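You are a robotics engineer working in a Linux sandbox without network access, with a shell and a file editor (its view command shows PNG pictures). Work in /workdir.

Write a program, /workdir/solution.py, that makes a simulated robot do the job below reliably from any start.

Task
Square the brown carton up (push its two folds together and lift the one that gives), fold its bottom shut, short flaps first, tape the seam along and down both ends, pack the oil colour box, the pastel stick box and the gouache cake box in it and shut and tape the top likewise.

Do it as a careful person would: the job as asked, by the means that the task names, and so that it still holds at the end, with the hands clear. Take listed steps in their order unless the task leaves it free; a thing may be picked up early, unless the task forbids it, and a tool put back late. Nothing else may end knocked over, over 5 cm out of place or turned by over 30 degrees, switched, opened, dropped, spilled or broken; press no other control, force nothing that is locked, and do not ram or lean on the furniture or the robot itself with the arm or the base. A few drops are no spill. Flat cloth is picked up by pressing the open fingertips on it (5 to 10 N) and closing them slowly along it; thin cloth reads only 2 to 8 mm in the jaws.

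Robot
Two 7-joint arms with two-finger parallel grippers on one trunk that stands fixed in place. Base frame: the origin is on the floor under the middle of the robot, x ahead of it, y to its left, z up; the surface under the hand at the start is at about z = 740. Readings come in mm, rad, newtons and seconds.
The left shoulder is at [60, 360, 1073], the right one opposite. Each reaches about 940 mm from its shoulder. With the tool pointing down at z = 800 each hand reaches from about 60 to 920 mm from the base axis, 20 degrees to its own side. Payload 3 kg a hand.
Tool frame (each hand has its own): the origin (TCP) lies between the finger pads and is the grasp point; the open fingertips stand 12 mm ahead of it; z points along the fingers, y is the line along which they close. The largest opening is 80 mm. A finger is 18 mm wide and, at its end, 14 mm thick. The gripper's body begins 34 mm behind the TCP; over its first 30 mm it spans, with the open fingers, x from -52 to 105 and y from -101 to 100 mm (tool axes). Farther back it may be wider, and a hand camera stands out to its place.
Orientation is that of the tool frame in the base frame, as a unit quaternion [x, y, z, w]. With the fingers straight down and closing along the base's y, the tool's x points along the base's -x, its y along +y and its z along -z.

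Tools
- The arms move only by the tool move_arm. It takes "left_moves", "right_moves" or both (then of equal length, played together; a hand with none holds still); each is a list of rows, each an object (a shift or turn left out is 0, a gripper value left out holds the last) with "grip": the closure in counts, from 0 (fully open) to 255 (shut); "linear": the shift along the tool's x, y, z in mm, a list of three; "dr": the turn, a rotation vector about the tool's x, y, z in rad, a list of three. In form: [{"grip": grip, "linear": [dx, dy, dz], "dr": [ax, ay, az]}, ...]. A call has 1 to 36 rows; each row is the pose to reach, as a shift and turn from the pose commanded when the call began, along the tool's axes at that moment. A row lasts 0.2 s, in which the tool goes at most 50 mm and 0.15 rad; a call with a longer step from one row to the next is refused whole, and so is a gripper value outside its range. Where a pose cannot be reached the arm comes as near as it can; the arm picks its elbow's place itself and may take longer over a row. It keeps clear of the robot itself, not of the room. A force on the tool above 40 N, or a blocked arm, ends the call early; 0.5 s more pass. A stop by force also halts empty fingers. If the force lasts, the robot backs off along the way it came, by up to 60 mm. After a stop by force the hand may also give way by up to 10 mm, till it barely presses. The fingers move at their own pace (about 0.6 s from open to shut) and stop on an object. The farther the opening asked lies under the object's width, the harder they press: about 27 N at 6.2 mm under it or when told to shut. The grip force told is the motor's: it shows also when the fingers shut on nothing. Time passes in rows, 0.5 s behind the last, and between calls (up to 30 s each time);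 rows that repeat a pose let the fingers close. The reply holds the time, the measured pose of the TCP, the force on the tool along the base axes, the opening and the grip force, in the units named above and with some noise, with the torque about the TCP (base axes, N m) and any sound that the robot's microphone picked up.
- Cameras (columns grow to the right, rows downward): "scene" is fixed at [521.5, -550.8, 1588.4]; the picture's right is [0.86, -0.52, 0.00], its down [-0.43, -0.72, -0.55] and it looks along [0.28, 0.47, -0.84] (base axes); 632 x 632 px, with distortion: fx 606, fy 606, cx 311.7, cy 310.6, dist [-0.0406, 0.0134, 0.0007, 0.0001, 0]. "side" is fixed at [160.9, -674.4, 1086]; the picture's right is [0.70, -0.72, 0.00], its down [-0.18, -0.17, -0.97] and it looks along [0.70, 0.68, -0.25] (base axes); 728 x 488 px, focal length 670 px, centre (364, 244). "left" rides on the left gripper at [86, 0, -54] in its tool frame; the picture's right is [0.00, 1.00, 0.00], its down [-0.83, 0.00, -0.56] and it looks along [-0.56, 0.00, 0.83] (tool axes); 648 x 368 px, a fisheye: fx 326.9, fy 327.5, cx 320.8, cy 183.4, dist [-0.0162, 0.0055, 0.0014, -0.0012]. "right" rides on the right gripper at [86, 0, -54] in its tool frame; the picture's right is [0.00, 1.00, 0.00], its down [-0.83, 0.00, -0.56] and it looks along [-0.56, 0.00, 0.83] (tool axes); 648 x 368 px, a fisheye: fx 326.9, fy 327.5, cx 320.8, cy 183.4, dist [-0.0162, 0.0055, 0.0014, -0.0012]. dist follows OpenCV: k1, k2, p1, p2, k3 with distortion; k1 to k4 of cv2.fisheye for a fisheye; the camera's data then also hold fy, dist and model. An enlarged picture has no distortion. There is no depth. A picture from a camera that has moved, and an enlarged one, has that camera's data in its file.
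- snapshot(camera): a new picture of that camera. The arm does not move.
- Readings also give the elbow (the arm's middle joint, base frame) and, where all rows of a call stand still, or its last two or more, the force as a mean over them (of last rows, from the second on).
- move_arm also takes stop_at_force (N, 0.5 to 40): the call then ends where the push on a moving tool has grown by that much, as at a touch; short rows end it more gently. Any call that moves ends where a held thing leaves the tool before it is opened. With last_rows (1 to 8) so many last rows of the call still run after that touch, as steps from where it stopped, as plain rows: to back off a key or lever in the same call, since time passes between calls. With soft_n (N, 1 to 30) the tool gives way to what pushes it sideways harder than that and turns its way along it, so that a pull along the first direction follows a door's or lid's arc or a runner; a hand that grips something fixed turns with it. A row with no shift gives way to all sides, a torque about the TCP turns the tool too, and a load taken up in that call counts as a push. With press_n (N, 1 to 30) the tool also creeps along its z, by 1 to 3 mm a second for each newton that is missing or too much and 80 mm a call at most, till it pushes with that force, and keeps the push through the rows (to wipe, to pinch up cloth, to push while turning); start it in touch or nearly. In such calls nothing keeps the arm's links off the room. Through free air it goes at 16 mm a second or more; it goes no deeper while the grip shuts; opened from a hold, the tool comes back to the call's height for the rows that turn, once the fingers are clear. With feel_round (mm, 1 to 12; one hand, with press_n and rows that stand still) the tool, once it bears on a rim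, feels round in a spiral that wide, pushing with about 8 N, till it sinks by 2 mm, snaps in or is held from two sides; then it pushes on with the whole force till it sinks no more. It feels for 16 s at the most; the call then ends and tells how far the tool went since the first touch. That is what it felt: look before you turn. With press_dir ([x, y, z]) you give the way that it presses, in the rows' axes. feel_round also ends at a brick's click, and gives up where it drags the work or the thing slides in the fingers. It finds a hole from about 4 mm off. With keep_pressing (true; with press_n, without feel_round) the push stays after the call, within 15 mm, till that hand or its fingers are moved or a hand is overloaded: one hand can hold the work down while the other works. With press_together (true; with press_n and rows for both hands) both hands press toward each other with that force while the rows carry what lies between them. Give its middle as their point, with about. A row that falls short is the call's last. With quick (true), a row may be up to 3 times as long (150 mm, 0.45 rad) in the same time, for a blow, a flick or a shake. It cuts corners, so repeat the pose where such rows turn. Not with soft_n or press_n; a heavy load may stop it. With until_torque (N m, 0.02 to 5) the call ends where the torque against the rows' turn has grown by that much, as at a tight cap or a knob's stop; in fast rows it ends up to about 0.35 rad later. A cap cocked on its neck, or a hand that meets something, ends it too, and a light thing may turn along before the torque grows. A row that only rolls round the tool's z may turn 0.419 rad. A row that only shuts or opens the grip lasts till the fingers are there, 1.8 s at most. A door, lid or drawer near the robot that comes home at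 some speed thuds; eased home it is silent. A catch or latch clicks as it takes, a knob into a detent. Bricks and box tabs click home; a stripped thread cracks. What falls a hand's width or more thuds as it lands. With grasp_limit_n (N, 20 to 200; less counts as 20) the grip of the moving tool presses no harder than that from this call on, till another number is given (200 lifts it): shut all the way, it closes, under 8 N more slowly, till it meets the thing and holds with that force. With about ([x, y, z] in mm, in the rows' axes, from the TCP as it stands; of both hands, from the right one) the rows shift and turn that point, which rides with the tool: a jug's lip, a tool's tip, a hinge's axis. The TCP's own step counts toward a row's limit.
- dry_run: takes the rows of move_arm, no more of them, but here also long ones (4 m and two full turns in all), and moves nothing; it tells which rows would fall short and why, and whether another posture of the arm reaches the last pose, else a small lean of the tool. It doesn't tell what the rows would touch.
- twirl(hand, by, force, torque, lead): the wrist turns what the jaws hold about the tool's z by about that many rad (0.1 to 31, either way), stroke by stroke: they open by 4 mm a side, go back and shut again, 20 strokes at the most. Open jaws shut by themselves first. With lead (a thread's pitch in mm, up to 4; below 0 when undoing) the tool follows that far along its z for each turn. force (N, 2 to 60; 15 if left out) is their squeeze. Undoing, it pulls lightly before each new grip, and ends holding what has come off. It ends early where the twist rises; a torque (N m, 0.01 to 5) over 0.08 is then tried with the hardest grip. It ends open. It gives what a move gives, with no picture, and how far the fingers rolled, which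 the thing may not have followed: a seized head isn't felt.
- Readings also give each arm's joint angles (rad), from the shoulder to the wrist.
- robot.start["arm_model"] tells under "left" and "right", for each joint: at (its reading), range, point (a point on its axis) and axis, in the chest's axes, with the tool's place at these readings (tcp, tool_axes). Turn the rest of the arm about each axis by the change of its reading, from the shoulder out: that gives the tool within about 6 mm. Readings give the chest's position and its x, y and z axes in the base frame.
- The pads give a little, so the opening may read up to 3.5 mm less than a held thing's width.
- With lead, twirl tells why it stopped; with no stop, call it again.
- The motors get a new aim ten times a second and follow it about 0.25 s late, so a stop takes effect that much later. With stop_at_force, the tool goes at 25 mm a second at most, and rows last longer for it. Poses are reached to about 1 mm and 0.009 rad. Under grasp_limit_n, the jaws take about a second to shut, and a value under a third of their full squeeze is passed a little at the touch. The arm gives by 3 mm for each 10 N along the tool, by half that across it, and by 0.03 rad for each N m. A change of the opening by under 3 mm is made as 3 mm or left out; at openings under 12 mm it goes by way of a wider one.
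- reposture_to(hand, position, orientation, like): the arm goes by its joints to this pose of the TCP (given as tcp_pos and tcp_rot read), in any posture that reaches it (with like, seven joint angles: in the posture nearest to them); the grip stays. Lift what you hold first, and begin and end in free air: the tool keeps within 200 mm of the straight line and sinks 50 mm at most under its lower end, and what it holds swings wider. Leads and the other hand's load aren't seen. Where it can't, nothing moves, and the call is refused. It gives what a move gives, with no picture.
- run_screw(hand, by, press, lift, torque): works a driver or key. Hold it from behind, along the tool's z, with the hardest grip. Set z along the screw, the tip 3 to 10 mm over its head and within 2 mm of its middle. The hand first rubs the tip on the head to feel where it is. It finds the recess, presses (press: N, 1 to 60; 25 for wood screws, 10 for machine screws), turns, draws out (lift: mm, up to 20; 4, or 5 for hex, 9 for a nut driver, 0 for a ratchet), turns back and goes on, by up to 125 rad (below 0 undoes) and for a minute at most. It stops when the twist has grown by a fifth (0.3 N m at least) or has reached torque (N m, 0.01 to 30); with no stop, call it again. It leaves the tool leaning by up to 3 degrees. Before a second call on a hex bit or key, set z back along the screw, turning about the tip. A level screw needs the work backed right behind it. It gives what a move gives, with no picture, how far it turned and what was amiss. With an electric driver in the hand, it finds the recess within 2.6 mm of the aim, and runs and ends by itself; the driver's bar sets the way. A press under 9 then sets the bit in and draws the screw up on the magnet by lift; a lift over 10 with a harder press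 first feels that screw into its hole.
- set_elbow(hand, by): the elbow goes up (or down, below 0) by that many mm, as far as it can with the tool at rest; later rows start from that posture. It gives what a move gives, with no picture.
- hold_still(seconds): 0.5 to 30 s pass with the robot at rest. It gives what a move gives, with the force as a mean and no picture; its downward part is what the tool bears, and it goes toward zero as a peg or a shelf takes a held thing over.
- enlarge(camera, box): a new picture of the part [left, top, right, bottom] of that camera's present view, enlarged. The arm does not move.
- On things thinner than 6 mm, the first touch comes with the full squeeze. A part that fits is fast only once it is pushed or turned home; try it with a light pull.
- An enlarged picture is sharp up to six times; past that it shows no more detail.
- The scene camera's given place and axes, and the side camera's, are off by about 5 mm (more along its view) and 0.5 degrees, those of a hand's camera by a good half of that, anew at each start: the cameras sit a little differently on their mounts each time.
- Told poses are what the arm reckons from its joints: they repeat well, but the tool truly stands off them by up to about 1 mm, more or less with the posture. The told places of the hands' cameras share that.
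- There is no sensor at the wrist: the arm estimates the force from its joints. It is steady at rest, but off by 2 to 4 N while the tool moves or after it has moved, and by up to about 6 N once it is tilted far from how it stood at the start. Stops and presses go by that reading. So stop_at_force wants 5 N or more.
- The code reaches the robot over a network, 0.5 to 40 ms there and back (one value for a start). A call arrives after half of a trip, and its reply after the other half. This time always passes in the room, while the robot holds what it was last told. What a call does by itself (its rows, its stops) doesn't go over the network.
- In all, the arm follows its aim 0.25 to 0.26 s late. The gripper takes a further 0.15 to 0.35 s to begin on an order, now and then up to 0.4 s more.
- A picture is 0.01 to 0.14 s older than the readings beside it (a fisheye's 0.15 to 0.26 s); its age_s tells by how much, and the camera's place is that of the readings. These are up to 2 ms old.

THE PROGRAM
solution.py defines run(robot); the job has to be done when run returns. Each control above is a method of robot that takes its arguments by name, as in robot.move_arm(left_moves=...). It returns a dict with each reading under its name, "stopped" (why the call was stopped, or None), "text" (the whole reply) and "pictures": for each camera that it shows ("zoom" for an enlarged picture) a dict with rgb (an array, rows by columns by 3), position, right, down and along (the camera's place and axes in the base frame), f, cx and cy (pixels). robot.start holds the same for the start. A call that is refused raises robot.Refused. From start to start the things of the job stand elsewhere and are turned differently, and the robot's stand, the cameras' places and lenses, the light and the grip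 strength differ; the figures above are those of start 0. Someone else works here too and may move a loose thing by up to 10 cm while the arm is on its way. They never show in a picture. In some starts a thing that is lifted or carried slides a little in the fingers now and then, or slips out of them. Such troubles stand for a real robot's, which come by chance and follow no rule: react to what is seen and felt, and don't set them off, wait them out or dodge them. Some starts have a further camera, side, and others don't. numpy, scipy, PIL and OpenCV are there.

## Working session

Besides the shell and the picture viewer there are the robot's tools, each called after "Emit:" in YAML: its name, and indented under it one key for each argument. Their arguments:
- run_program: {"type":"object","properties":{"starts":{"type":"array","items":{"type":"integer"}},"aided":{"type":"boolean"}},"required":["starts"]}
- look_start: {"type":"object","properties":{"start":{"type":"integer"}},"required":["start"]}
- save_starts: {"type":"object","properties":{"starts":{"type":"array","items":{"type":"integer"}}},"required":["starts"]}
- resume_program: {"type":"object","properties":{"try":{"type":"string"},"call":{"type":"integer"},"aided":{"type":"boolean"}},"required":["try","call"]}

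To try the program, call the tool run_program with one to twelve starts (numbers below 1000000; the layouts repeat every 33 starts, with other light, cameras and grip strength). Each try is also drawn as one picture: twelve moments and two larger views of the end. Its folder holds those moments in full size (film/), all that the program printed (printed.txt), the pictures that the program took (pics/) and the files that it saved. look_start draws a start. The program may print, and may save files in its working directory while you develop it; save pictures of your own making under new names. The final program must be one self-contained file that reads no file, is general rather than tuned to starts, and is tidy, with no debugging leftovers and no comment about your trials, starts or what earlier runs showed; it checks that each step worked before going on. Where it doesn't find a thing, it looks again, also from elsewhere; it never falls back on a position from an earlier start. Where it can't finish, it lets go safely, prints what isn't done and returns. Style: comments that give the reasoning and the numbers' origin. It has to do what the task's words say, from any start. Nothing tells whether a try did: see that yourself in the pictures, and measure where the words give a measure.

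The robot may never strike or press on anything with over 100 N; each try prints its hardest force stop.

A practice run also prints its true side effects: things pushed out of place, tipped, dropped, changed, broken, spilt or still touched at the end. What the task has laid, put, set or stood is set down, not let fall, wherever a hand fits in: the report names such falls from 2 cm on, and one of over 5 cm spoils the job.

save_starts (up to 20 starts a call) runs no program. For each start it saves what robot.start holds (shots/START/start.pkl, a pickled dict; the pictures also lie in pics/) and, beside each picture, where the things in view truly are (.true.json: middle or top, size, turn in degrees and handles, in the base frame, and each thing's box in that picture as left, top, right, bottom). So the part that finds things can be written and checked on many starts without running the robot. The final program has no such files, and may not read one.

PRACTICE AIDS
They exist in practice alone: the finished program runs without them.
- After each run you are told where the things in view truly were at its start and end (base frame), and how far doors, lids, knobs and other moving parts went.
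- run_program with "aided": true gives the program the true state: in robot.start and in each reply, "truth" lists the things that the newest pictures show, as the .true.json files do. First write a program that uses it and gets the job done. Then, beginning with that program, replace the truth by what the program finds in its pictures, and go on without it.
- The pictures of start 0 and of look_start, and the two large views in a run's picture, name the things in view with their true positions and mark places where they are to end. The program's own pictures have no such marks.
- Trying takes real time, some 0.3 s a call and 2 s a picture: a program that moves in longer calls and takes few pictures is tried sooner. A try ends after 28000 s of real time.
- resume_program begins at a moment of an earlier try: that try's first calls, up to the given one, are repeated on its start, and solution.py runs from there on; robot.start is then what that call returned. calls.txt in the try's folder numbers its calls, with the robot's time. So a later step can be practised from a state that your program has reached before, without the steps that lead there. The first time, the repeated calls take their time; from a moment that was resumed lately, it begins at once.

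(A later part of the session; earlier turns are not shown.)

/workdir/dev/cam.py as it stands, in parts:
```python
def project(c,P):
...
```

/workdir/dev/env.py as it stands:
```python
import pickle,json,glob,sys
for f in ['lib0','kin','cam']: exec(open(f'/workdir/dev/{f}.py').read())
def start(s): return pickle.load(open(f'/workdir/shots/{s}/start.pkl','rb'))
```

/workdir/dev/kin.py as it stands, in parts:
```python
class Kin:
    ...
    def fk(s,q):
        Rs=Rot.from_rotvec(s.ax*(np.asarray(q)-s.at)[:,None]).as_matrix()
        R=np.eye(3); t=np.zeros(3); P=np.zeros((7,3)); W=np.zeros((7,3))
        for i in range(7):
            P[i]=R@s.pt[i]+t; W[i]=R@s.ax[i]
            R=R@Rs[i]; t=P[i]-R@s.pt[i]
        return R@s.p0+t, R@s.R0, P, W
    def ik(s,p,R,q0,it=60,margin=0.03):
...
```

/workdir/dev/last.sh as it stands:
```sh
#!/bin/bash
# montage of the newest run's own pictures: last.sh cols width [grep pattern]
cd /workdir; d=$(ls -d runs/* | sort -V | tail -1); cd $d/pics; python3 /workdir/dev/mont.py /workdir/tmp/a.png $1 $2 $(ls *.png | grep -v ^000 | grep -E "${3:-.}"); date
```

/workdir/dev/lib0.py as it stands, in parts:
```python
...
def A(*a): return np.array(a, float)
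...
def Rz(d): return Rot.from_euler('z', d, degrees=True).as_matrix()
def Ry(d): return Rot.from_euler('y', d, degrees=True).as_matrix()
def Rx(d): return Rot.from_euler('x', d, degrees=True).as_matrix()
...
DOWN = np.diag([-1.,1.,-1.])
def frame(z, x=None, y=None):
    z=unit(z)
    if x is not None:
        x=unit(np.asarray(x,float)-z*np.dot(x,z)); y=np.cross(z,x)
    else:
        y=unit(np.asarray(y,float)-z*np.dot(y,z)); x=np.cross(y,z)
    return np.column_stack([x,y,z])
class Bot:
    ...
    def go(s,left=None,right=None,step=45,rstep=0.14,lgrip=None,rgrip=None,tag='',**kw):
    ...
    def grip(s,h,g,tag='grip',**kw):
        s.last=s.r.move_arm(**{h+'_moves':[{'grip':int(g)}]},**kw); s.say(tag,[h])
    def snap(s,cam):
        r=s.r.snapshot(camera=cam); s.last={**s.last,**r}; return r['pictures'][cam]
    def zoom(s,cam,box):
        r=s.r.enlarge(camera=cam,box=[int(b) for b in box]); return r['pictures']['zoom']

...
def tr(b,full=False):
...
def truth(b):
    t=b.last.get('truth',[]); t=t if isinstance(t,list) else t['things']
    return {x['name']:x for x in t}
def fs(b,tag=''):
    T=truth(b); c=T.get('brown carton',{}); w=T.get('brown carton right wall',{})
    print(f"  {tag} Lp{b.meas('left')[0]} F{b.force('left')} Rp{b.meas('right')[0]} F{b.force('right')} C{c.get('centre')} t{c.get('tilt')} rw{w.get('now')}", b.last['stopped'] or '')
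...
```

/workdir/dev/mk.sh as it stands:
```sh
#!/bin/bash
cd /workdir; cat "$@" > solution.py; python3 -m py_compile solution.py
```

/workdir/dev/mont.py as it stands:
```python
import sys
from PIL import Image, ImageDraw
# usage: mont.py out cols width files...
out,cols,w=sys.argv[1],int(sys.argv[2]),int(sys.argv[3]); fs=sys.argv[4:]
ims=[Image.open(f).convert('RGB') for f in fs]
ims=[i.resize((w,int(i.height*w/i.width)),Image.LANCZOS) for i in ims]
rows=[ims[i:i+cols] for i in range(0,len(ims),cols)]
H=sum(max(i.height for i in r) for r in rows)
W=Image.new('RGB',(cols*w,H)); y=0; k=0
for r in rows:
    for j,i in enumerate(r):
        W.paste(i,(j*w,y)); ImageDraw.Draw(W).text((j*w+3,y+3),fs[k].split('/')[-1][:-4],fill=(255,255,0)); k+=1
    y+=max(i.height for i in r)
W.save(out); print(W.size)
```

```bash
cd /workdir
cat > dev/sq.py <<'E'
def updown(yaw): return Rz(yaw)@DOWN
def wrap(a,c=0,per=360): return (a-c+per/2)%per-per/2+c
def cs(d): return np.cos(np.radians(d)),np.sin(np.radians(d))
def square(b,xc,y0):
    yc=y0-110; yr=y0-260; Z=743.6
    RL=updown(90); RR=updown(90)
    yl=y0+110+3; yR=yr-3
    b.go(left=[(A(xc,yl+22,800),RL),(A(xc,yl+22,753.5),RL)],right=[(A(xc,yR-22,800),RR),(A(xc,yR-22,753.5),RR)],lgrip=125,rgrip=150,tag='down')
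    b.go(left=[(A(xc,yl+9.5-9,753.5),RL)],right=[(A(xc,yR-9.5+9,753.5),RR)],step=5,tag='squeeze')
    def lp(phi,tau,s,gap):
        c,sn=cs(phi); R=Rx(-tau)@RL
        return R,c,sn
    way=[]
    for phi,tau,ahead,inter in ((4,0,8.5,9),(8,4,8.5,6),(14,15,6,3),(22,32,0,1),(30,48,-7,0),(36,54,-12,0)):
        c,sn=cs(phi); R=Rx(-tau)@RL
        corner=A(xc,yc+220*c,Z+220*sn)+3.6*R[:,0]*-1
        way.append((corner-R[:,2]*ahead-R[:,0]*(9-inter),R))
    b.go(left=way[:2],step=4,tag=None); fs(b,'lift')
    b.go(left=way[2:],right=[(A(xc,yR-9.5+i,753.5),RR) for i in (4,2,1,0)],step=12,tag=None); fs(b,'36')
    def rp(phi,gap,s=115):
        c,sn=cs(phi); n=A(0,-sn,c)
        return A(xc,yr+s*c,Z+s*sn)+n*(3.6+12+gap), frame(-n,x=(-1,0,0))
    def lq(phi,gap,s=195):
        c,sn=cs(phi); n=A(0,sn,-c); R=Rx(-(54+(phi-36)*36/54))@RL
        w=np.clip((90-phi)/20,0,1)
        return A(xc,yc+s*c,Z+s*sn)+n*(3.6+gap)-R[:,2]*12-R[:,0]*9*w, R
    b.go(right=[(A(xc,yR-40,800),RR),rp(36,60),rp(36,3)],rgrip=0,tag='r on BW'); fs(b,'r on')
    b.snap('side')
    ph=(45,55,65)
    b.go(left=[lq(p,0) for p in ph],right=[rp(p,3) for p in ph],step=15,tag=None); fs(b,'65')
    ph=(75,83,90)
    b.go(left=[lq(p,0) for p in ph],right=[rp(p,2) for p in ph],step=15,tag=None); fs(b,'90')
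    b.snap('side')
    b.go(left=[lq(90,1,115)],step=15,tag=None); fs(b,'slid')
    b.go(left=[lq(90,-4,115)],right=[rp(90,-4)],step=3,tag=None); fs(b,'squeezed')
    b.snap('side')
    P=[lq(90,-4,115),rp(90,-4)]
    ctr=A(xc,0,Z+115)
    def roll(P,a,dz): return [(ctr+Ry(a)@(p-ctr)+A(0,0,dz),Ry(a)@R) for p,R in P]
    W=[roll(P,0,65),roll(P,45,65),roll(P,90,65),roll(P,90,12)]
    b.go(left=[w[0] for w in W],right=[w[1] for w in W],step=20,rstep=0.1,tag='rolled'); fs(b,'rolled'); b.snap('side'); b.snap('scene'); tr(b)
E
cat > dev/e1.py <<'E'
def run(robot):
    b=Bot(robot); T=truth(b)
    c=A(*T['brown carton']['centre'])+A(0,-75,0)
    b.go(left=[(A(650,150,900),updown(90))],right=[(A(c[0],c[1],800),DOWN),(A(c[0],c[1],770),DOWN)],tag=None)
    b.go(right=[(A(c[0],c[1],759),DOWN)],step=6,tag='press')
    b.go(right=[(A(c[0],c[1]+60,759),DOWN),(A(c[0],c[1]+60,800),DOWN)],step=25,tag='drag'); b.snap('scene'); T=tr(b)
    c=T['brown carton']['centre']
    b.go(right=[(A(c[0],c[1]-290,820),updown(90))])
    square(b,c[0],c[1])
E
dev/mk.sh dev/lib0.py dev/kin.py dev/cam.py dev/sq.py dev/e1.py
```

```text
(no output)
```

Emit:
run_program:
  starts: [23]
  aided: true

```text
start 23: the program ran to its end; ended at 31 s after 20 calls; force stops 0; side effects: none; picture: runs/015_start23/film.png
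truly, at the start (base frame, mm): brown carton middle [675.0, -85.0, 742.0], turned -90.0 degrees; oil colour box middle [626.0, 223.0, 755.0], turned 42.0 degrees; brown carton inside top [633.0, -85.0, 818.0], turned -90.0 degrees; pastel stick box middle [867.0, 157.0, 753.0], turned 64.0 degrees; gouache cake box middle [730.0, 188.0, 751.0], turned -84.0 degrees; brown carton back bottom flap middle [589.0, -235.0, 751.0], turned to 0.0 degrees (shut 90.0, open 0.0); brown carton front bottom flap middle [589.0, -85.0, 742.0], turned to 0.0 degrees (shut 90.0, open 0.0); brown carton back wall middle [675.0, -235.0, 751.0], turned to 178.0 degrees (shut 90.0, open 0.0); brown carton right bottom flap middle [593.0, -270.0, 744.0], turned to -0.0 degrees (shut 90.0, open 0.0); brown carton left bottom flap middle [593.0, -50.0, 748.0], turned to 0.0 degrees (shut 90.0, open 0.0); brown carton right wall middle [675.0, -270.0, 744.0], turned to 2.0 degrees (shut 90.0, open 0.0); brown carton left wall middle [675.0, -50.0, 748.0], turned to 2.0 degrees (shut 90.0, open 0.0); brown carton back top flap middle [761.0, -235.0, 751.0], turned to 0.0 degrees (shut 90.0, open 0.0); brown carton front top flap middle [761.0, -85.0, 742.0], turned to 0.0 degrees (shut 90.0, open 0.0); brown carton right top flap middle [757.0, -270.0, 744.0], turned to -0.0 degrees (shut 90.0, open 0.0); brown carton left top flap middle [757.0, -50.0, 748.0], turned to 0.0 degrees (shut 90.0, open 0.0)
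truly, at the end (base frame, mm): brown carton middle [670.0, -69.0, 742.0], turned -87.0 degrees; oil colour box middle [626.0, 223.0, 755.0], turned 42.0 degrees; brown carton inside top [628.0, -71.0, 819.0], turned -87.0 degrees; pastel stick box middle [867.0, 157.0, 753.0], turned 64.0 degrees; gouache cake box middle [730.0, 188.0, 751.0], turned -84.0 degrees; brown carton back wall middle [677.0, -216.0, 771.0], turned to 170.2 degrees (shut 90.0, open 0.0); brown carton right bottom flap middle [596.0, -257.0, 755.0], turned to 0.2 degrees (shut 90.0, open 0.0); brown carton back bottom flap middle [591.0, -220.0, 771.0], turned to 0.1 degrees (shut 90.0, open 0.0); brown carton left wall middle [668.0, -32.0, 758.0], turned to 9.8 degrees (shut 90.0, open 0.0); brown carton back top flap middle [763.0, -212.0, 771.0], turned to 0.1 degrees (shut 90.0, open 0.0); brown carton left bottom flap middle [586.0, -36.0, 758.0], turned to 0.3 degrees (shut 90.0, open 0.0); brown carton front bottom flap middle [584.0, -73.0, 742.0], turned to -0.0 degrees (shut 90.0, open 0.0); brown carton left top flap middle [751.0, -29.0, 758.0], turned to 0.3 degrees (shut 90.0, open 0.0); brown carton front top flap middle [756.0, -65.0, 742.0], turned to -0.0 degrees (shut 90.0, open 0.0); red tape gun middle [709.0, -485.0, 769.0], turned 8.0 degrees; leaflet middle [1079.0, -160.0, 873.0], turned -90.0 degrees
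truly, parts that move: brown carton back bottom flap turns from 90 (shut) to 0 (open) degrees: 0 at the start, 0 to 0.1 on the way, 0.1 at the end; brown carton front bottom flap turns from 90 (shut) to 0 (open) degrees: 0 at the start, 0 to 0 on the way, -0 at the end; brown carton back wall turns from 90 (shut) to 0 (open) degrees: 178 at the start, 146 to 178 on the way, 170.2 at the end; brown carton right bottom flap turns from 90 (shut) to 0 (open) degrees: -0 at the start, -0 to 0.2 on the way, 0.2 at the end; brown carton left bottom flap turns from 90 (shut) to 0 (open) degrees: 0 at the start, 0 to 0.3 on the way, 0.3 at the end; brown carton right wall turns from 90 (shut) to 0 (open) degrees: 2 at the start, 2 to 34 on the way, 9.8 at the end; brown carton left wall turns from 90 (shut) to 0 (open) degrees: 2 at the start, 2 to 34 on the way, 9.8 at the end; brown carton back top flap turns from 90 (shut) to 0 (open) degrees: 0 at the start, 0 to 0.1 on the way, 0.1 at the end
[3.9] press | r p[ 675.3 -160.2  764. ] e[ 0.3 -0.2  5. ] a0.2 F[-4.4  0.8 11.8] o80.2
[5.5] drag | r p[ 674.8 -100.   799.6] e[-0.2  0.  -0.4] a0.0 F[0.3 2.3 1.6] o80.2
   T: C[670.0, -33.0, 742.0] y-86.0 t0 bbf=0 btf=0 fbf=0 ftf=0 lbf=0 ltf=0 rbf=-0 rtf=-0 rw=2 
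[8.4]  | r p[ 670.5 -322.8  820.1] e[0.5 0.2 0.1] a0.5 F[0.2 1.8 2.7] o80.2
[9.9] down | l p[669.8 102.  754. ] e[-0.2  0.   0.5] a0.2 F[-0.4 -0.5  1.4] o41.0 | r p[ 670.1 -318.2  754. ] e[ 0.1 -0.2  0.5] a0.3 F[0.4 2.8 2.1] o32.7
[11.4] squeeze | l p[671.6  87.4 753.4] e[ 1.6  6.9 -0.1] a1.0 F[ 2.9 11.8  1.1] o41.4 | r p[ 669.4 -302.5  753.7] e[-0.6 -6.   0.2] a0.4 F[ -1.1 -10.5   3.6] o33.1
  lift Lp[672.2  88.2 781.5] F[ 1.9 10.9  1.9] Rp[ 669.4 -301.8  752.7] F[-1.3 -9.3  1.9] C[671.0, -32.0, 762.0] t5 rw2.0 
  36 Lp[674.5  46.3 860.7] F[ 1.8 26.4 10.5] Rp[ 669.9 -314.6  753. ] F[  0.2 -14.5  -0.1] C[686.0, -60.0, 800.0] t32 rw34.0 
[20.1] r on BW | r p[ 670.3 -211.3  826. ] e[ 0.3 -0.4 -0.2] a0.2 F[ 1.1 -0.8  2.8] o79.4 // heard: thud
  r on Lp[670.   33.  856.1] F[1.6 2.6 0.9] Rp[ 670.3 -211.3  826. ] F[ 1.1 -0.8  2.8] C[670.0, -69.0, 742.0] t0 rw9.8 
  65 Lp[670.4 -42.  914. ] F[-0.2  5.5  0.3] Rp[ 669.9 -261.1  855.6] F[2.2 1.8 2.8] C[670.0, -69.0, 742.0] t0 rw9.8 
  90 Lp[ 669.5 -127.2  938.7] F[1.  7.  1.1] Rp[ 670.2 -305.6  868.1] F[-1.   6.2 26.7] C[670.0, -69.0, 742.0] t0 rw9.8 
  slid Lp[ 669.4 -125.7  858.5] F[0.8 5.8 0.1] Rp[ 670.5 -307.6  867.7] F[-1.3  5.8 26.9] C[670.0, -69.0, 742.0] t0 rw9.8 
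  squeezed Lp[ 669.5 -131.2  858.9] F[ 1.3  6.6 -0.5] Rp[ 671.7 -306.2  866.6] F[ 0.7 -1.3 24.9] C[670.0, -69.0, 742.0] t0 rw9.8 
[31.2] rolled | l p[ 670.5 -130.9  923. ] e[0. 0. 0.] a0.0 F[0.9 5.2 0.8] o41.0 | r p[ 670.  -304.8  923.5] e[0. 0. 0.] a0.0 F[ 2.2 -1.1  3.4] o79.4 // left hand out of reach, approached as far as the arm can: row 19 (row 19: joint 7 at its end (1 is at the shoulder); short by 0.0 mm and 0.07 rad)
  rolled Lp[ 670.5 -130.9  923. ] F[0.9 5.2 0.8] Rp[ 670.  -304.8  923.5] F[ 2.2 -1.1  3.4] C[670.0, -69.0, 742.0] t0 rw9.8 
   T: C[670.0, -69.0, 742.0] y-87.0 t0 bbf=0 btf=0 fbf=-0 ftf=-0 lbf=0 ltf=0 rbf=0 G[709.0, -485.0, 769.0] y8.0 t0
```

```bash
cd /workdir && cat runs/015_start23/calls.txt | head -12; python3 -c "
import json
for c in ('side','scene'):
    j=json.load(open(f'runs/015_start23/pics/000_{c}.json')); print({k:v for k,v in j.items()})
"
```

```text
1 3.0 s move_arm
2 3.9 s move_arm
3 5.5 s move_arm
4 5.5 s snapshot
5 8.4 s move_arm
6 9.9 s move_arm
7 11.4 s move_arm
8 13.6 s move_arm
9 16.4 s move_arm
10 20.1 s move_arm
11 20.1 s snapshot
12 22.2 s move_arm
{'position': [140.7, 643.6, 1058.8], 'right': [-0.7959, -0.6054, 0.0], 'down': [-0.1463, 0.1923, -0.9704], 'along': [0.5875, -0.7723, -0.2416], 'f': 670.4, 'cx': 364.0, 'cy': 244.0, 'age_s': 0.056}
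{'position': [411.1, -695.8, 1417.7], 'right': [0.896, -0.4441, 0.0], 'down': [-0.3026, -0.6105, -0.732], 'along': [0.325, 0.6558, -0.6813], 'f': 530.4, 'cx': 311.7, 'cy': 310.6, 'fy': 530.4, 'dist': [-0.0406, 0.0134, 0.0007, 0.0001, 0], 'model': 'radial', 'age_s': 0.069}
```

View /workdir/runs/015_start23/film.png

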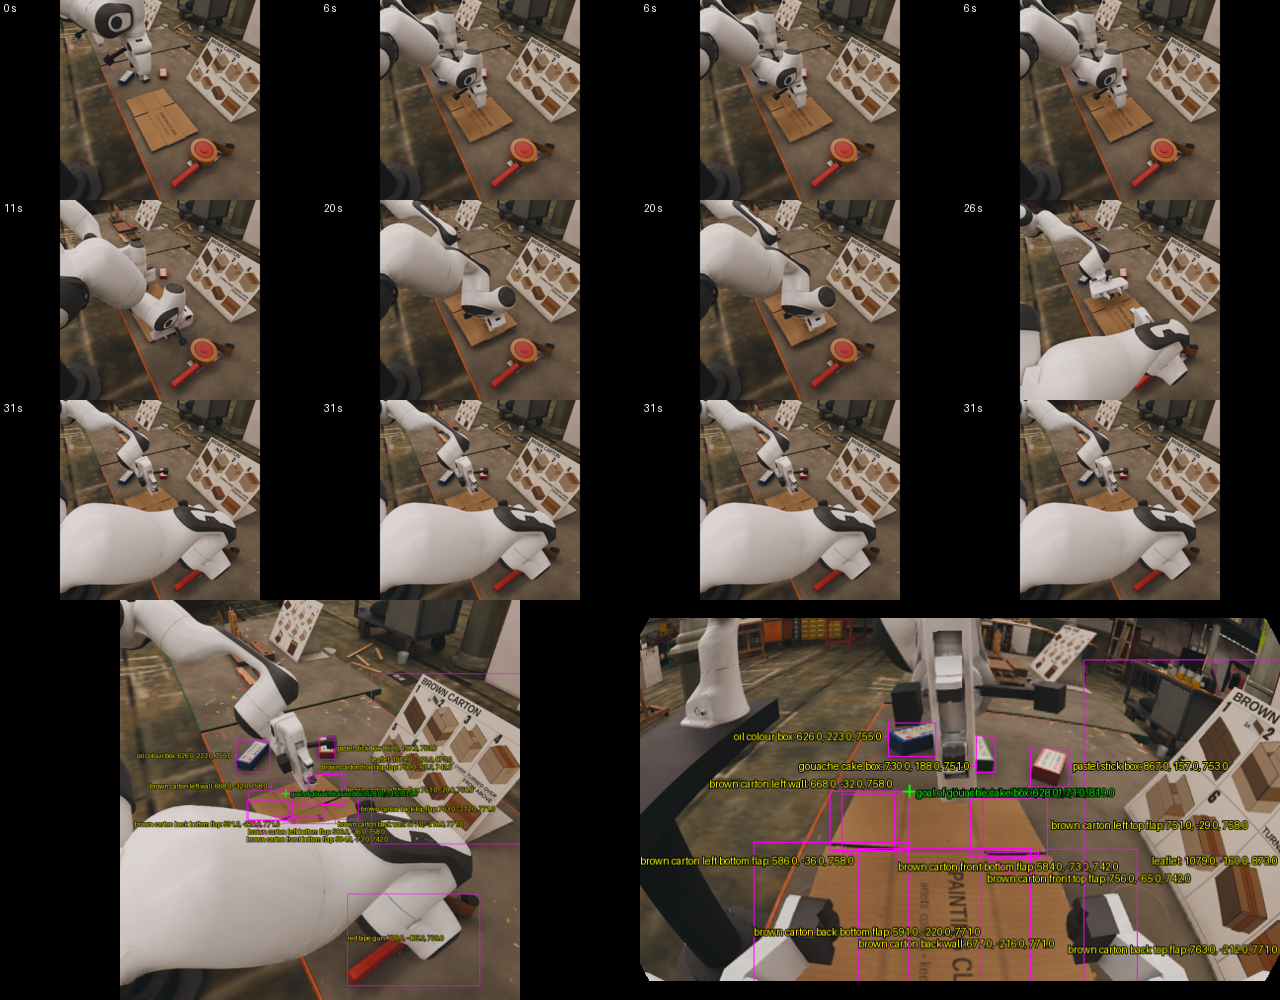

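```bash
cd /workdir && cat > tmp/k1.py <<'E'
exec(open('/workdir/dev/env.py').read())
st=start(23)
np.set_printoptions(precision=2)
def follow(K,q,poses):
    out=[]
    for p,R in poses:
        q,e=K.ik(p,R,q); out.append((q.copy(),e))
    return out
def interp(a,b,n=12):
    rv=Rot.from_matrix(b[1]@a[1].T).as_rotvec()
    return [(a[0]+(b[0]-a[0])*i/n,Rot.from_rotvec(rv*i/n).as_matrix()@a[1]) for i in range(1,n+1)]
for h,sg,y in (('left',1,20),('right',-1,-140)):
    K=Kin(st,h); q0=np.array(st[h+'_joint angles']); p0,R0,_,_=K.fk(q0)
    P=A(650,y,870); R=frame((0,-sg,0),x=(1,0,0))
    q,e=follow(K,q0,interp((p0,R0),(P,DOWN))+interp((P,DOWN),(P,frame((0,-sg,0),x=(-1,0,0)))))[-1]
    print(h,'cam -x',q,e)
    for d in (1,-1):
        qq=q
        for a in range(0,271,30):
            qq,e=K.ik(P,Ry(d*a)@frame((0,-sg,0),x=(-1,0,0)),qq); print('  ',d*a,qq,round(e,1))
E
python3 tmp/k1.py; python3 -c "
import pickle;s=pickle.load(open('/workdir/shots/23/start.pkl','rb'));print(s['arm_model']['left']['range'])"
```

```text
left cam -x [-0.69  1.44  1.18  1.83  0.69  0.61 -0.76] 0.0
   0 [-0.69  1.44  1.18  1.83  0.69  0.61 -0.76] 0.0
   30 [-0.65  1.36  1.12  1.81  0.83  0.67 -0.31] 0.0
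   60 [-0.61  1.29  1.06  1.8   0.94  0.73  0.16] 0.0
   90 [-0.57  1.22  1.01  1.79  1.03  0.78  0.64] 0.0
   120 [-0.53  1.17  0.95  1.78  1.1   0.83  1.14] 0.0
   150 [-0.5   1.13  0.91  1.78  1.16  0.87  1.64] 0.0
   180 [0.05 0.72 0.19 1.79 1.74 1.37 2.03] 89.4
   210 [-0.6   1.01  1.13  2.05  1.87  0.39  1.99] 139.0
   240 [-0.61  1.01  1.15  2.09  2.34  0.41  1.99] 191.6
   270 [-0.57  1.01  1.19  1.86  2.83 -0.07  1.99] 228.6
   0 [-0.69  1.44  1.18  1.83  0.69  0.61 -0.76] 0.0
   -30 [-0.73  1.53  1.23  1.84  0.54  0.56 -1.2 ] 0.0
   -60 [-0.76  1.62  1.27  1.85  0.37  0.53 -1.62] 0.0
   -90 [-0.79  1.69  1.3   1.86  0.23  0.51 -2.05] 0.0
   -120 [-0.79  1.69  1.3   1.86  0.23  0.51 -2.57] 0.0
   -150 [-0.79  1.69  1.3   1.86  0.23  0.51 -3.1 ] 0.0
   -180 [-0.79  1.69  1.31  1.87  0.12  0.5  -3.5 ] 15.7
   -210 [-0.83  1.69  1.33  1.98 -0.37  0.35 -3.5 ] 75.2
   -240 [-0.82  1.69  1.24  2.07 -0.94  0.05 -3.5 ] 113.5
   -270 [-0.7   1.69  1.09  1.94 -1.51 -0.29 -3.5 ] 122.7
right cam -x [-0.65  1.02  0.79  1.85  1.1   1.08 -0.95] 0.0
   0 [-0.65  1.02  0.79  1.85  1.1   1.08 -0.95] 0.0
   30 [-0.61  0.99  0.75  1.85  1.14  1.11 -0.45] 0.0
   60 [-0.58  0.96  0.7   1.85  1.18  1.15  0.06] 0.0
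   90 [-0.54  0.94  0.66  1.84  1.21  1.18  0.58] 0.0
   120 [-0.51  0.92  0.62  1.84  1.24  1.2   1.09] 0.0
   150 [-0.48  0.9   0.59  1.84  1.26  1.22  1.61] 0.0
   180 [ 0.3   0.62 -0.34  1.86  1.76  1.72  2.01] 97.8
   210 [-1.52 -0.03  1.62  2.72  1.97  1.32  2.01] 270.4
   240 [-1.52 -0.03  1.62  2.83  2.12  1.28  2.01] 366.0
   270 [-0.95  1.68  1.49  1.93  2.18 -0.31  2.05] 173.3
   0 [-0.65  1.02  0.79  1.85  1.1   1.08 -0.95] 0.0
   -30 [-0.69  1.05  0.84  1.86  1.05  1.04 -1.46] 0.0
   -60 [-0.74  1.1   0.9   1.86  0.99  1.   -1.96] 0.0
   -90 [-0.78  1.15  0.95  1.87  0.92  0.95 -2.45] 0.0
   -120 [-0.83  1.21  1.01  1.88  0.84  0.9  -2.93] 0.0
   -150 [-0.88  1.28  1.06  1.89  0.74  0.85 -3.4 ] 0.0
   -180 [-0.96  1.28  1.21  1.95  0.34  0.73 -3.4 ] 88.4
   -210 [-1.04  1.28  1.3   2.18 -0.16  0.36 -3.4 ] 159.4
   -240 [-0.92  1.28  1.06  2.32 -0.93 -0.3  -3.36] 180.7
   -270 [-0.84  1.28  0.97  2.21 -1.23 -0.42 -3.58] 170.9
[[-2.86234, 2.86234], [-1.72788, 1.72788], [-2.86234, 2.86234], [0.10472, 3.03687], [-2.86234, 2.86234], [-0.57596, 3.12414], [-3.64774, 2.07694]]
```

```bash
cd /workdir && cat > dev/e1.py <<'E'
def run(robot):
    b=Bot(robot); T=truth(b)
    for n,slot in (('gouache cake box',A(815,290)),('oil colour box',A(815,380))):
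        for k in range(3):
            c=A(*T[n]['centre']); R=updown(wrap(T[n]['yaw'],0,180))
            b.go(left=[(A(c[0],c[1],830),R)],tag=None); b.snap('left'); T.update(truth(b))
            if np.linalg.norm(c-T[n]['centre'])<3: break
        b.go(left=[(A(c[0],c[1],757),R)],tag=None)
        b.grip('left',255,grasp_limit_n=20)
        b.go(left=[(A(c[0],c[1],810),R),(A(*slot,810),DOWN),(A(*slot,770),DOWN),(A(*slot,758),DOWN)],tag='put')
        b.grip('left',0)
        b.go(left=[(A(*slot,830),DOWN)],tag=None)
    c=A(*T['brown carton']['centre'])+A(0,-75,0)
    b.go(left=[(A(650,300,900),updown(-90))],right=[(A(c[0],c[1],800),DOWN),(A(c[0],c[1],770),DOWN)],tag=None)
    b.go(right=[(A(c[0],c[1],758),DOWN)],step=6,tag='press')
    b.go(right=[(A(660,30,758),DOWN)],step=20,tag='drag')
    b.go(right=[(A(660,30,800),DOWN)],step=25,tag='drag'); b.snap('scene'); T=tr(b)
    c=T['brown carton']['centre']
    b.go(right=[(A(c[0],c[1]-290,820),updown(90))])
    b.snap('right'); b.snap('left'); tr(b)
E
dev/mk.sh dev/lib0.py dev/kin.py dev/cam.py dev/sq.py dev/e1.py
```

```text
(no output)
```

Emit:
run_program:
  starts: [23]
  aided: true

```text
start 23: the program ran to its end; ended at 32 s after 22 calls; force stops 0; side effects: none; picture: runs/016_start23/film.png
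truly, at the start (base frame, mm): brown carton middle [675.0, -85.0, 742.0], turned -90.0 degrees; oil colour box middle [626.0, 223.0, 755.0], turned 42.0 degrees; brown carton inside top [633.0, -85.0, 818.0], turned -90.0 degrees; pastel stick box middle [867.0, 157.0, 753.0], turned 64.0 degrees; gouache cake box middle [730.0, 188.0, 751.0], turned -84.0 degrees; brown carton back bottom flap middle [589.0, -235.0, 751.0], turned to 0.0 degrees (shut 90.0, open 0.0); brown carton front bottom flap middle [589.0, -85.0, 742.0], turned to 0.0 degrees (shut 90.0, open 0.0); brown carton back wall middle [675.0, -235.0, 751.0], turned to 178.0 degrees (shut 90.0, open 0.0); brown carton right bottom flap middle [593.0, -270.0, 744.0], turned to -0.0 degrees (shut 90.0, open 0.0); brown carton left bottom flap middle [593.0, -50.0, 748.0], turned to 0.0 degrees (shut 90.0, open 0.0); brown carton right wall middle [675.0, -270.0, 744.0], turned to 2.0 degrees (shut 90.0, open 0.0); brown carton left wall middle [675.0, -50.0, 748.0], turned to 2.0 degrees (shut 90.0, open 0.0); brown carton back top flap middle [761.0, -235.0, 751.0], turned to 0.0 degrees (shut 90.0, open 0.0); brown carton front top flap middle [761.0, -85.0, 742.0], turned to 0.0 degrees (shut 90.0, open 0.0); brown carton right top flap middle [757.0, -270.0, 744.0], turned to -0.0 degrees (shut 90.0, open 0.0); brown carton left top flap middle [757.0, -50.0, 748.0], turned to 0.0 degrees (shut 90.0, open 0.0)
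truly, at the end (base frame, mm): brown carton middle [662.0, 94.0, 742.0], turned -91.0 degrees; oil colour box middle [667.0, 260.0, 755.0], turned 32.0 degrees; brown carton inside top [620.0, 94.0, 818.0], turned -91.0 degrees; pastel stick box middle [867.0, 157.0, 753.0], turned 64.0 degrees; gouache cake box middle [817.0, 289.0, 751.0], turned 0.0 degrees; brown carton right wall middle [660.0, -92.0, 744.0], turned to 2.0 degrees (shut 90.0, open 0.0); brown carton right top flap middle [743.0, -92.0, 744.0], turned to -0.0 degrees (shut 90.0, open 0.0); brown carton right bottom flap middle [578.0, -91.0, 744.0], turned to -0.0 degrees (shut 90.0, open 0.0); brown carton back wall middle [661.0, -56.0, 751.0], turned to 178.0 degrees (shut 90.0, open 0.0); brown carton back top flap middle [747.0, -57.0, 751.0], turned to 0.0 degrees (shut 90.0, open 0.0); brown carton back bottom flap middle [574.0, -56.0, 751.0], turned to 0.0 degrees (shut 90.0, open 0.0); brown carton left wall middle [662.0, 129.0, 748.0], turned to 2.0 degrees (shut 90.0, open 0.0); brown carton left bottom flap middle [580.0, 129.0, 748.0], turned to 0.0 degrees (shut 90.0, open 0.0); brown carton left top flap middle [745.0, 128.0, 748.0], turned to 0.0 degrees (shut 90.0, open 0.0); brown carton front bottom flap middle [576.0, 94.0, 742.0], turned to 0.0 degrees (shut 90.0, open 0.0); red tape gun middle [704.0, -466.0, 769.0], turned 10.0 degrees
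truly, parts that move: brown carton back bottom flap turns from 90 (shut) to 0 (open) degrees: 0 at the start, 0 to 0 on the way, 0 at the end; brown carton front bottom flap turns from 90 (shut) to 0 (open) degrees: 0 at the start, 0 to 0 on the way, 0 at the end; brown carton back wall turns from 90 (shut) to 0 (open) degrees: 178 at the start, 178 to 178 on the way, 178 at the end; brown carton right bottom flap turns from 90 (shut) to 0 (open) degrees: -0 at the start, -0 to -0 on the way, -0 at the end; brown carton left bottom flap turns from 90 (shut) to 0 (open) degrees: 0 at the start, 0 to 0 on the way, 0 at the end; brown carton right wall turns from 90 (shut) to 0 (open) degrees: 2 at the start, 2 to 2 on the way, 2 at the end; brown carton left wall turns from 90 (shut) to 0 (open) degrees: 2 at the start, 2 to 2 on the way, 2 at the end; brown carton back top flap turns from 90 (shut) to 0 (open) degrees: 0 at the start, 0 to 0 on the way, 0 at the end
[6.4] grip | l p[730.  188.5 756.7] e[ 0.   0.5 -0.3] a0.2 F[ 0.3 -0.9  1.8] o42.2
[9.9] put | l p[816.  290.  761.9] e[1.  0.  3.9] a0.3 F[-0.9 -0.7  6.9] o39.9
[11.4] grip | l p[816.1 289.8 761.9] e[ 1.1 -0.2  3.9] a0.3 F[-0.1 -0.2  1.8] o80.2
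[17.3] grip | l p[626.1 223.  757.3] e[0.1 0.  0.3] a0.3 F[ 0.9  1.2 -1. ] o51.3
[19.0] put | l p[731.  311.2 809.9] e[0. 0. 0.] a0.0 F[ 0.   0.1 -0.2] o43.3 STOP in row 6 (left hand): the held thing left the tool; the commanded p
[20.1] grip | l p[731.1 311.3 809.9] e[0.1 0.1 0. ] a0.1 F[-0.2  0.   0.2] o80.2
[25.2] press | r p[ 675.6 -160.3  764. ] e[ 0.6 -0.3  6. ] a0.3 F[-5.4  2.6 13. ] o80.2
[27.7] drag | r p[661.1  28.6 763.7] e[ 1.1 -1.4  5.7] a0.4 F[ 0.2 -2.8 12.1] o80.2
[28.6] drag | r p[660.3  29.7 799.2] e[ 0.3 -0.3 -0.8] a0.2 F[-0.9  2.   1.4] o80.2
   T: C[662.0, 94.0, 742.0] y-91.0 t0 bbf=0 btf=0 fbf=0 ftf=0 lbf=0 ltf=0 rbf=-0 rtf=-0 rw=2 
[31.5]  | r p[ 662.4 -195.4  820.1] e[0.4 0.6 0.1] a0.3 F[-0.7  1.1  1.6] o80.2
   T: C[662.0, 94.0, 742.0] y-91.0 t0 bbf=0 btf=0 fbf=0 lbf=0 ltf=0 rbf=-0 rtf=-0 rw=2 G[704.0, -466.0, 769.0] y10.0 t0
```

```bash
cd /workdir && cat > dev/e1.py <<'E'
def look(b,cam,P,half=60):
    c=b.snap(cam); u=project(c,P); b.zoom(cam,[u[0]-half,u[1]-half,u[0]+half,u[1]+half])
def run(robot):
    b=Bot(robot); b.snap('left'); b.snap('scene'); T=truth(b)
    c=A(667,260,755); R=updown(32); slot=A(800,385)
    b.go(left=[(A(c[0],c[1],830),R),(A(c[0],c[1],757),R)],tag=None)
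    b.grip('left',255,grasp_limit_n=20)
    b.go(left=[(A(c[0],c[1],810),R),(A(*slot,810),DOWN),(A(*slot,770),DOWN),(A(*slot,758),DOWN)],tag='put')
    b.grip('left',0)
    b.go(left=[(A(*slot,830),DOWN)],tag=None)
    xc,y0=661,94
    yc=y0-110; yr=y0-260; Z=743.6
    RL=updown(-90); RR=updown(90)
    yl=y0+110+3; yR=yr-3
    b.go(left=[(A(xc,yl+22,830),RL),(A(xc,yl+22,753),RL)],right=[(A(xc,yR-22,800),RR),(A(xc,yR-22,753),RR)],lgrip=125,rgrip=150,tag='down')
    b.go(left=[(A(xc,yl+9.5-13,753),RL)],right=[(A(xc,yR-9.5+13,753),RR)],step=5,tag='squeeze'); b.snap('side'); fs(b)
    look(b,'side',A(xc,yl,750))
    def lp(phi,tau,ahead,inter):
        c,sn=cs(phi); R=Rx(-tau)@RL
        corner=A(xc,yc+220*c,Z+220*sn)+3.6*R[:,0]
        return corner-R[:,2]*ahead+R[:,0]*(9-inter),R
    for a,ri in (((4,0,9,13),13),((8,0,9,12),12),((16,0,9,6),6),((28,0,9,4),4),((34,15,9,3),3),((36,25,9,2),2),((36,25,0,1),1),((36,25,-10,0),1)):
        b.go(left=[lp(*a)],right=[(A(xc,yR-9.5+ri,753),RR)],step=8,tag=None); fs(b,str(a))
        if a[0]>8: look(b,'side',lp(*a)[0])
E
dev/mk.sh dev/lib0.py dev/kin.py dev/cam.py dev/sq.py dev/e1.py
```

```text
(no output)
```

Emit:
resume_program:
  try: "016_start23"
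  call: 22
  aided: true

```text
start 23: the program ran to its end; ended at 57 s after 32 calls; force stops 0; side effects: cp carton is still touched; cp carton back is still touched; cp carton left is still touched; picture: runs/017_start23/film.png
truly, at the start (base frame, mm): brown carton middle [675.0, -85.0, 742.0], turned -90.0 degrees; oil colour box middle [626.0, 223.0, 755.0], turned 42.0 degrees; brown carton inside top [633.0, -85.0, 818.0], turned -90.0 degrees; pastel stick box middle [867.0, 157.0, 753.0], turned 64.0 degrees; gouache cake box middle [730.0, 188.0, 751.0], turned -84.0 degrees; brown carton back bottom flap middle [589.0, -235.0, 751.0], turned to 0.0 degrees (shut 90.0, open 0.0); brown carton front bottom flap middle [589.0, -85.0, 742.0], turned to 0.0 degrees (shut 90.0, open 0.0); brown carton back wall middle [675.0, -235.0, 751.0], turned to 178.0 degrees (shut 90.0, open 0.0); brown carton right bottom flap middle [593.0, -270.0, 744.0], turned to -0.0 degrees (shut 90.0, open 0.0); brown carton left bottom flap middle [593.0, -50.0, 748.0], turned to 0.0 degrees (shut 90.0, open 0.0); brown carton right wall middle [675.0, -270.0, 744.0], turned to 2.0 degrees (shut 90.0, open 0.0); brown carton left wall middle [675.0, -50.0, 748.0], turned to 2.0 degrees (shut 90.0, open 0.0); brown carton back top flap middle [761.0, -235.0, 751.0], turned to 0.0 degrees (shut 90.0, open 0.0); brown carton front top flap middle [761.0, -85.0, 742.0], turned to 0.0 degrees (shut 90.0, open 0.0); brown carton right top flap middle [757.0, -270.0, 744.0], turned to -0.0 degrees (shut 90.0, open 0.0); brown carton left top flap middle [757.0, -50.0, 748.0], turned to 0.0 degrees (shut 90.0, open 0.0)
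truly, at the end (base frame, mm): brown carton middle [663.0, 70.0, 798.0], turned -90.0 degrees; oil colour box middle [800.0, 385.0, 755.0], turned 0.0 degrees; brown carton inside top [620.0, 31.0, 864.0], turned -90.0 degrees; pastel stick box middle [867.0, 157.0, 753.0], turned 64.0 degrees; gouache cake box middle [817.0, 289.0, 751.0], turned 0.0 degrees; brown carton right wall middle [662.0, -100.0, 744.0], turned to 32.5 degrees (shut 90.0, open 0.0); brown carton left wall middle [663.0, 89.0, 861.0], turned to 32.5 degrees (shut 90.0, open 0.0); brown carton back wall middle [662.0, -81.0, 806.0], turned to 147.5 degrees (shut 90.0, open 0.0); brown carton right top flap middle [744.0, -100.0, 744.0], turned to 0.1 degrees (shut 90.0, open 0.0); brown carton left bottom flap middle [581.0, 89.0, 861.0], turned to 0.0 degrees (shut 90.0, open 0.0); brown carton right bottom flap middle [579.0, -99.0, 744.0], turned to 0.1 degrees (shut 90.0, open 0.0); brown carton left top flap middle [745.0, 88.0, 861.0], turned to 0.0 degrees (shut 90.0, open 0.0); brown carton back top flap middle [748.0, -82.0, 806.0], turned to 0.0 degrees (shut 90.0, open 0.0); brown carton back bottom flap middle [575.0, -81.0, 806.0], turned to 0.0 degrees (shut 90.0, open 0.0); brown carton front bottom flap middle [577.0, 71.0, 798.0], turned to 0.0 degrees (shut 90.0, open 0.0); brown carton front top flap middle [749.0, 70.0, 798.0], turned to 0.0 degrees (shut 90.0, open 0.0)
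truly, parts that move: brown carton back bottom flap turns from 90 (shut) to 0 (open) degrees: 0 at the start, 0 to 0 on the way, 0 at the end; brown carton front bottom flap turns from 90 (shut) to 0 (open) degrees: 0 at the start, 0 to 0 on the way, 0 at the end; brown carton back wall turns from 90 (shut) to 0 (open) degrees: 178 at the start, 144.8 to 178 on the way, 147.5 at the end; brown carton right bottom flap turns from 90 (shut) to 0 (open) degrees: -0 at the start, -0 to 0.1 on the way, 0.1 at the end; brown carton left bottom flap turns from 90 (shut) to 0 (open) degrees: 0 at the start, 0 to 0 on the way, 0 at the end; brown carton right wall turns from 90 (shut) to 0 (open) degrees: 2 at the start, 2 to 35.2 on the way, 32.5 at the end; brown carton left wall turns from 90 (shut) to 0 (open) degrees: 2 at the start, 2 to 35.2 on the way, 32.5 at the end; brown carton back top flap turns from 90 (shut) to 0 (open) degrees: 0 at the start, 0 to 0 on the way, 0 at the end
[38.2] grip | l p[667.2 260.1 757.2] e[0.2 0.1 0.2] a0.4 F[-0.2 -0.4  0.4] o50.9
[40.5] put | l p[800.2 385.  758.3] e[0.2 0.  0.3] a0.3 F[-0.4  0.4 -0.1] o50.9
[41.8] grip | l p[800.3 384.8 758.7] e[ 0.3 -0.2  0.7] a0.4 F[-0.6  0.4  1.6] o80.2
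[46.2] down | l p[661.  229.2 752.7] e[ 0.   0.2 -0.3] a0.2 F[ 0.  -0.7  1.3] o41.0 | r p[ 661.  -192.3  752.5] e[ 0.  -1.3 -0.5] a0.2 F[-0.8  2.6  3.5] o33.4
[47.9] squeeze | l p[661.7 211.5 753. ] e[0.7 8.  0. ] a0.5 F[-2.  18.2  3.7] o40.7 | r p[ 662.3 -175.6  752.7] e[  1.3 -10.1  -0.3] a0.6 F[ -2.6 -15.3   4.4] o33.4
   Lp[661.7 211.5 753. ] F[-2.  18.2  3.7] Rp[ 662.3 -175.6  752.7] F[ -2.6 -15.3   4.4] C[663.0, 93.0, 742.0] t0 rw2.0 
  (4, 0, 9, 13) Lp[661.3 211.1 766.7] F[-0.5 15.3  0.1] Rp[ 661.8 -175.7  751.7] F[ -1.7 -14.8   2.4] C[663.0, 93.0, 749.0] t4 rw5.2 
  (8, 0, 9, 12) Lp[661.3 209.6 782.4] F[-0.2 14.3  1.1] Rp[ 661.5 -175.7  751.7] F[ -1.8 -13.1   2.1] C[663.0, 92.0, 756.0] t8 rw9.3 
  (16, 0, 9, 6) Lp[661.7 204.6 813.2] F[0.2 5.7 1.2] Rp[ 660.7 -177.3  752. ] F[-1.1 -4.   0.2] C[662.0, 89.0, 774.0] t14 rw13.2 
  (28, 0, 9, 4) Lp[660.9 189.  856.3] F[-0.3  6.4  1.7] Rp[ 660.9 -178.8  751.8] F[-2.5 -3.6  0.6] C[662.0, 82.0, 796.0] t25 rw24.1 
  (34, 15, 9, 3) Lp[661.1 178.4 873.8] F[-0.1  4.9  1.8] Rp[ 660.6 -178.4  751.8] F[-0.9 -2.3 -0.5] C[662.0, 76.0, 803.0] t33 rw33.6 
  (36, 25, 9, 2) Lp[661.  175.3 877.5] F[-0.3  5.3  0.5] Rp[ 660.8 -179.1  751.8] F[-0.8 -1.3 -0.5] C[662.0, 73.0, 806.0] t34 rw35.2 
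  (36, 25, 0, 1) Lp[661.6 175.4 870.6] F[-0.3 10.8  3.6] Rp[ 661.1 -181.7  751.6] F[-1.  -4.7  0. ] C[662.0, 72.0, 802.0] t33 rw34.5 
  (36, 25, -10, 0) Lp[663.1 176.  863.7] F[-0.8 17.9  7.6] Rp[ 661.7 -185.3  751.7] F[ -0.9 -10.1   1.1] C[663.0, 70.0, 798.0] t31 rw32.5
```

```bash
cd /workdir && ls runs/017_start23/pics; dev/last.sh 4 330 zoom
```

```text
028_left.json
028_left.png
029_left.json
029_left.png
030_scene.json
030_scene.png
040_side.json
040_side.png
041_side.json
041_side.png
042_zoom.json
042_zoom.png
046_side.json
046_side.png
047_zoom.json
047_zoom.png
050_side.json
050_side.png
051_zoom.json
051_zoom.png
053_side.json
053_side.png
054_zoom.json
054_zoom.png
056_side.json
056_side.png
057_zoom.json
057_zoom.png
059_side.json
059_side.png
060_zoom.json
060_zoom.png
062_side.json
062_side.png
063_zoom.json
063_zoom.png
(1320, 442)
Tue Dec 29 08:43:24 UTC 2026
```

View /workdir/tmp/a.png

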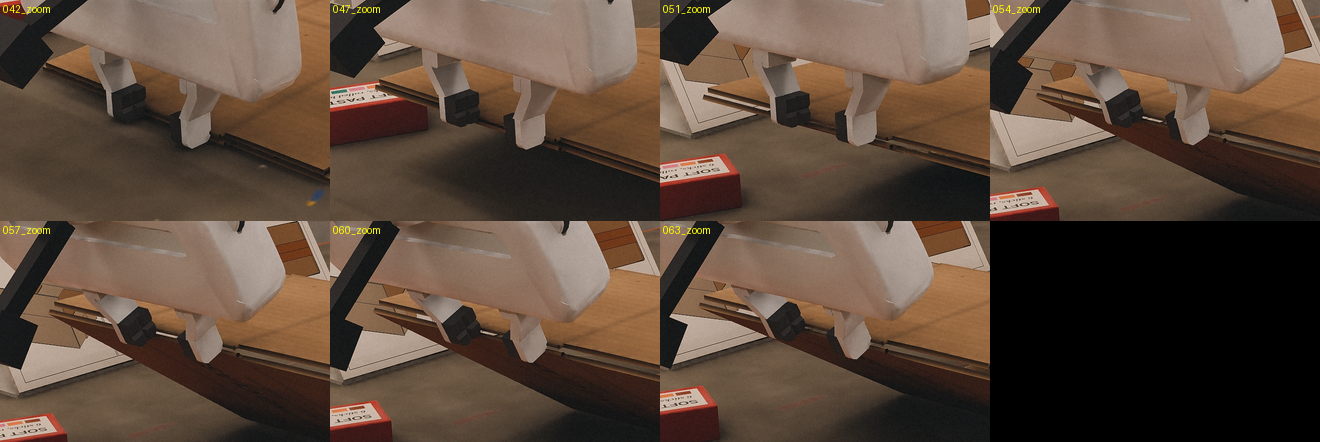

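```bash
cd /workdir
sed -n 22,36p runs/017_start23/calls.txt
cat > dev/sq.py <<'E'
def updown(yaw): return Rz(yaw)@DOWN
def wrap(a,c=0,per=360): return (a-c+per/2)%per-per/2+c
def cs(d): return np.cos(np.radians(d)),np.sin(np.radians(d))
def look(b,cam,P,half=60):
    c=b.snap(cam); u=project(c,P); b.zoom(cam,[u[0]-half,u[1]-half,u[0]+half,u[1]+half])
def square(b,xc,y0):
    yc=y0-110; yr=y0-260; Z=743.6
    RL=updown(-90); RR=updown(90)
    yl=y0+110+3; yR=yr-3
    def lp(phi,tau,ahead,inter):
        c,sn=cs(phi); R=Rx(-tau)@RL
        corner=A(xc,yc+220*c,Z+220*sn)+3.6*R[:,0]
        return corner-R[:,2]*ahead+R[:,0]*(9-inter),R
    def rf(i,z=753): return A(xc,yR-9.5+i,z),RR
    b.go(left=[lp(0,0,9.4,13)],right=[rf(13)],step=5,tag='squeeze')
    b.go(left=[lp(*a) for a in ((4,0,9,13),(8,0,9,12),(16,0,9,6),(28,0,9,4),(36,0,9,4))],right=[rf(i) for i in (13,12,6,4,4)],step=10,tag=None); fs(b,'cracked')
    b.go(left=[lp(*a) for a in ((28,0,9,3),(16,0,9,2),(8,0,9,0),(3,0,9,-12))],right=[rf(i) for i in (3,2,0,-10)],step=12,tag=None); fs(b,'rest')
    b.go(left=[lp(1,0,9,-40)],right=[rf(-10,800),rf(16,800),rf(16,775)],tag=None)
    b.go(right=[rf(16,760)],step=6,tag=None); fs(b,'pressed')
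    look(b,'side',A(xc,yl,760),100)
    R=Rx(-20)@RL
    b.go(left=[(A(xc,yl+30,756),R),(A(xc,yl+4,756),R)],step=10,tag=None); fs(b,'under')
    b.go(right=[rf(16,790),rf(-10,790),rf(-10),rf(0)],step=15,tag=None); fs(b,'block')
    look(b,'side',A(xc,yl,760),100)
E
cat > dev/e1.py <<'E'
def run(robot):
    b=Bot(robot); b.snap('side')
    square(b,661,94)
E
dev/mk.sh dev/lib0.py dev/kin.py dev/cam.py dev/sq.py dev/e1.py
```

```text
22 31.5 s snapshot
23 31.6 s snapshot
24 31.6 s snapshot
25 35.7 s move_arm
26 38.2 s move_arm
27 40.5 s move_arm
28 41.8 s move_arm
29 42.7 s move_arm
30 46.2 s move_arm
31 47.9 s move_arm
32 47.9 s snapshot
33 48.0 s snapshot
34 48.0 s enlarge
35 48.9 s move_arm
36 49.8 s move_arm
```

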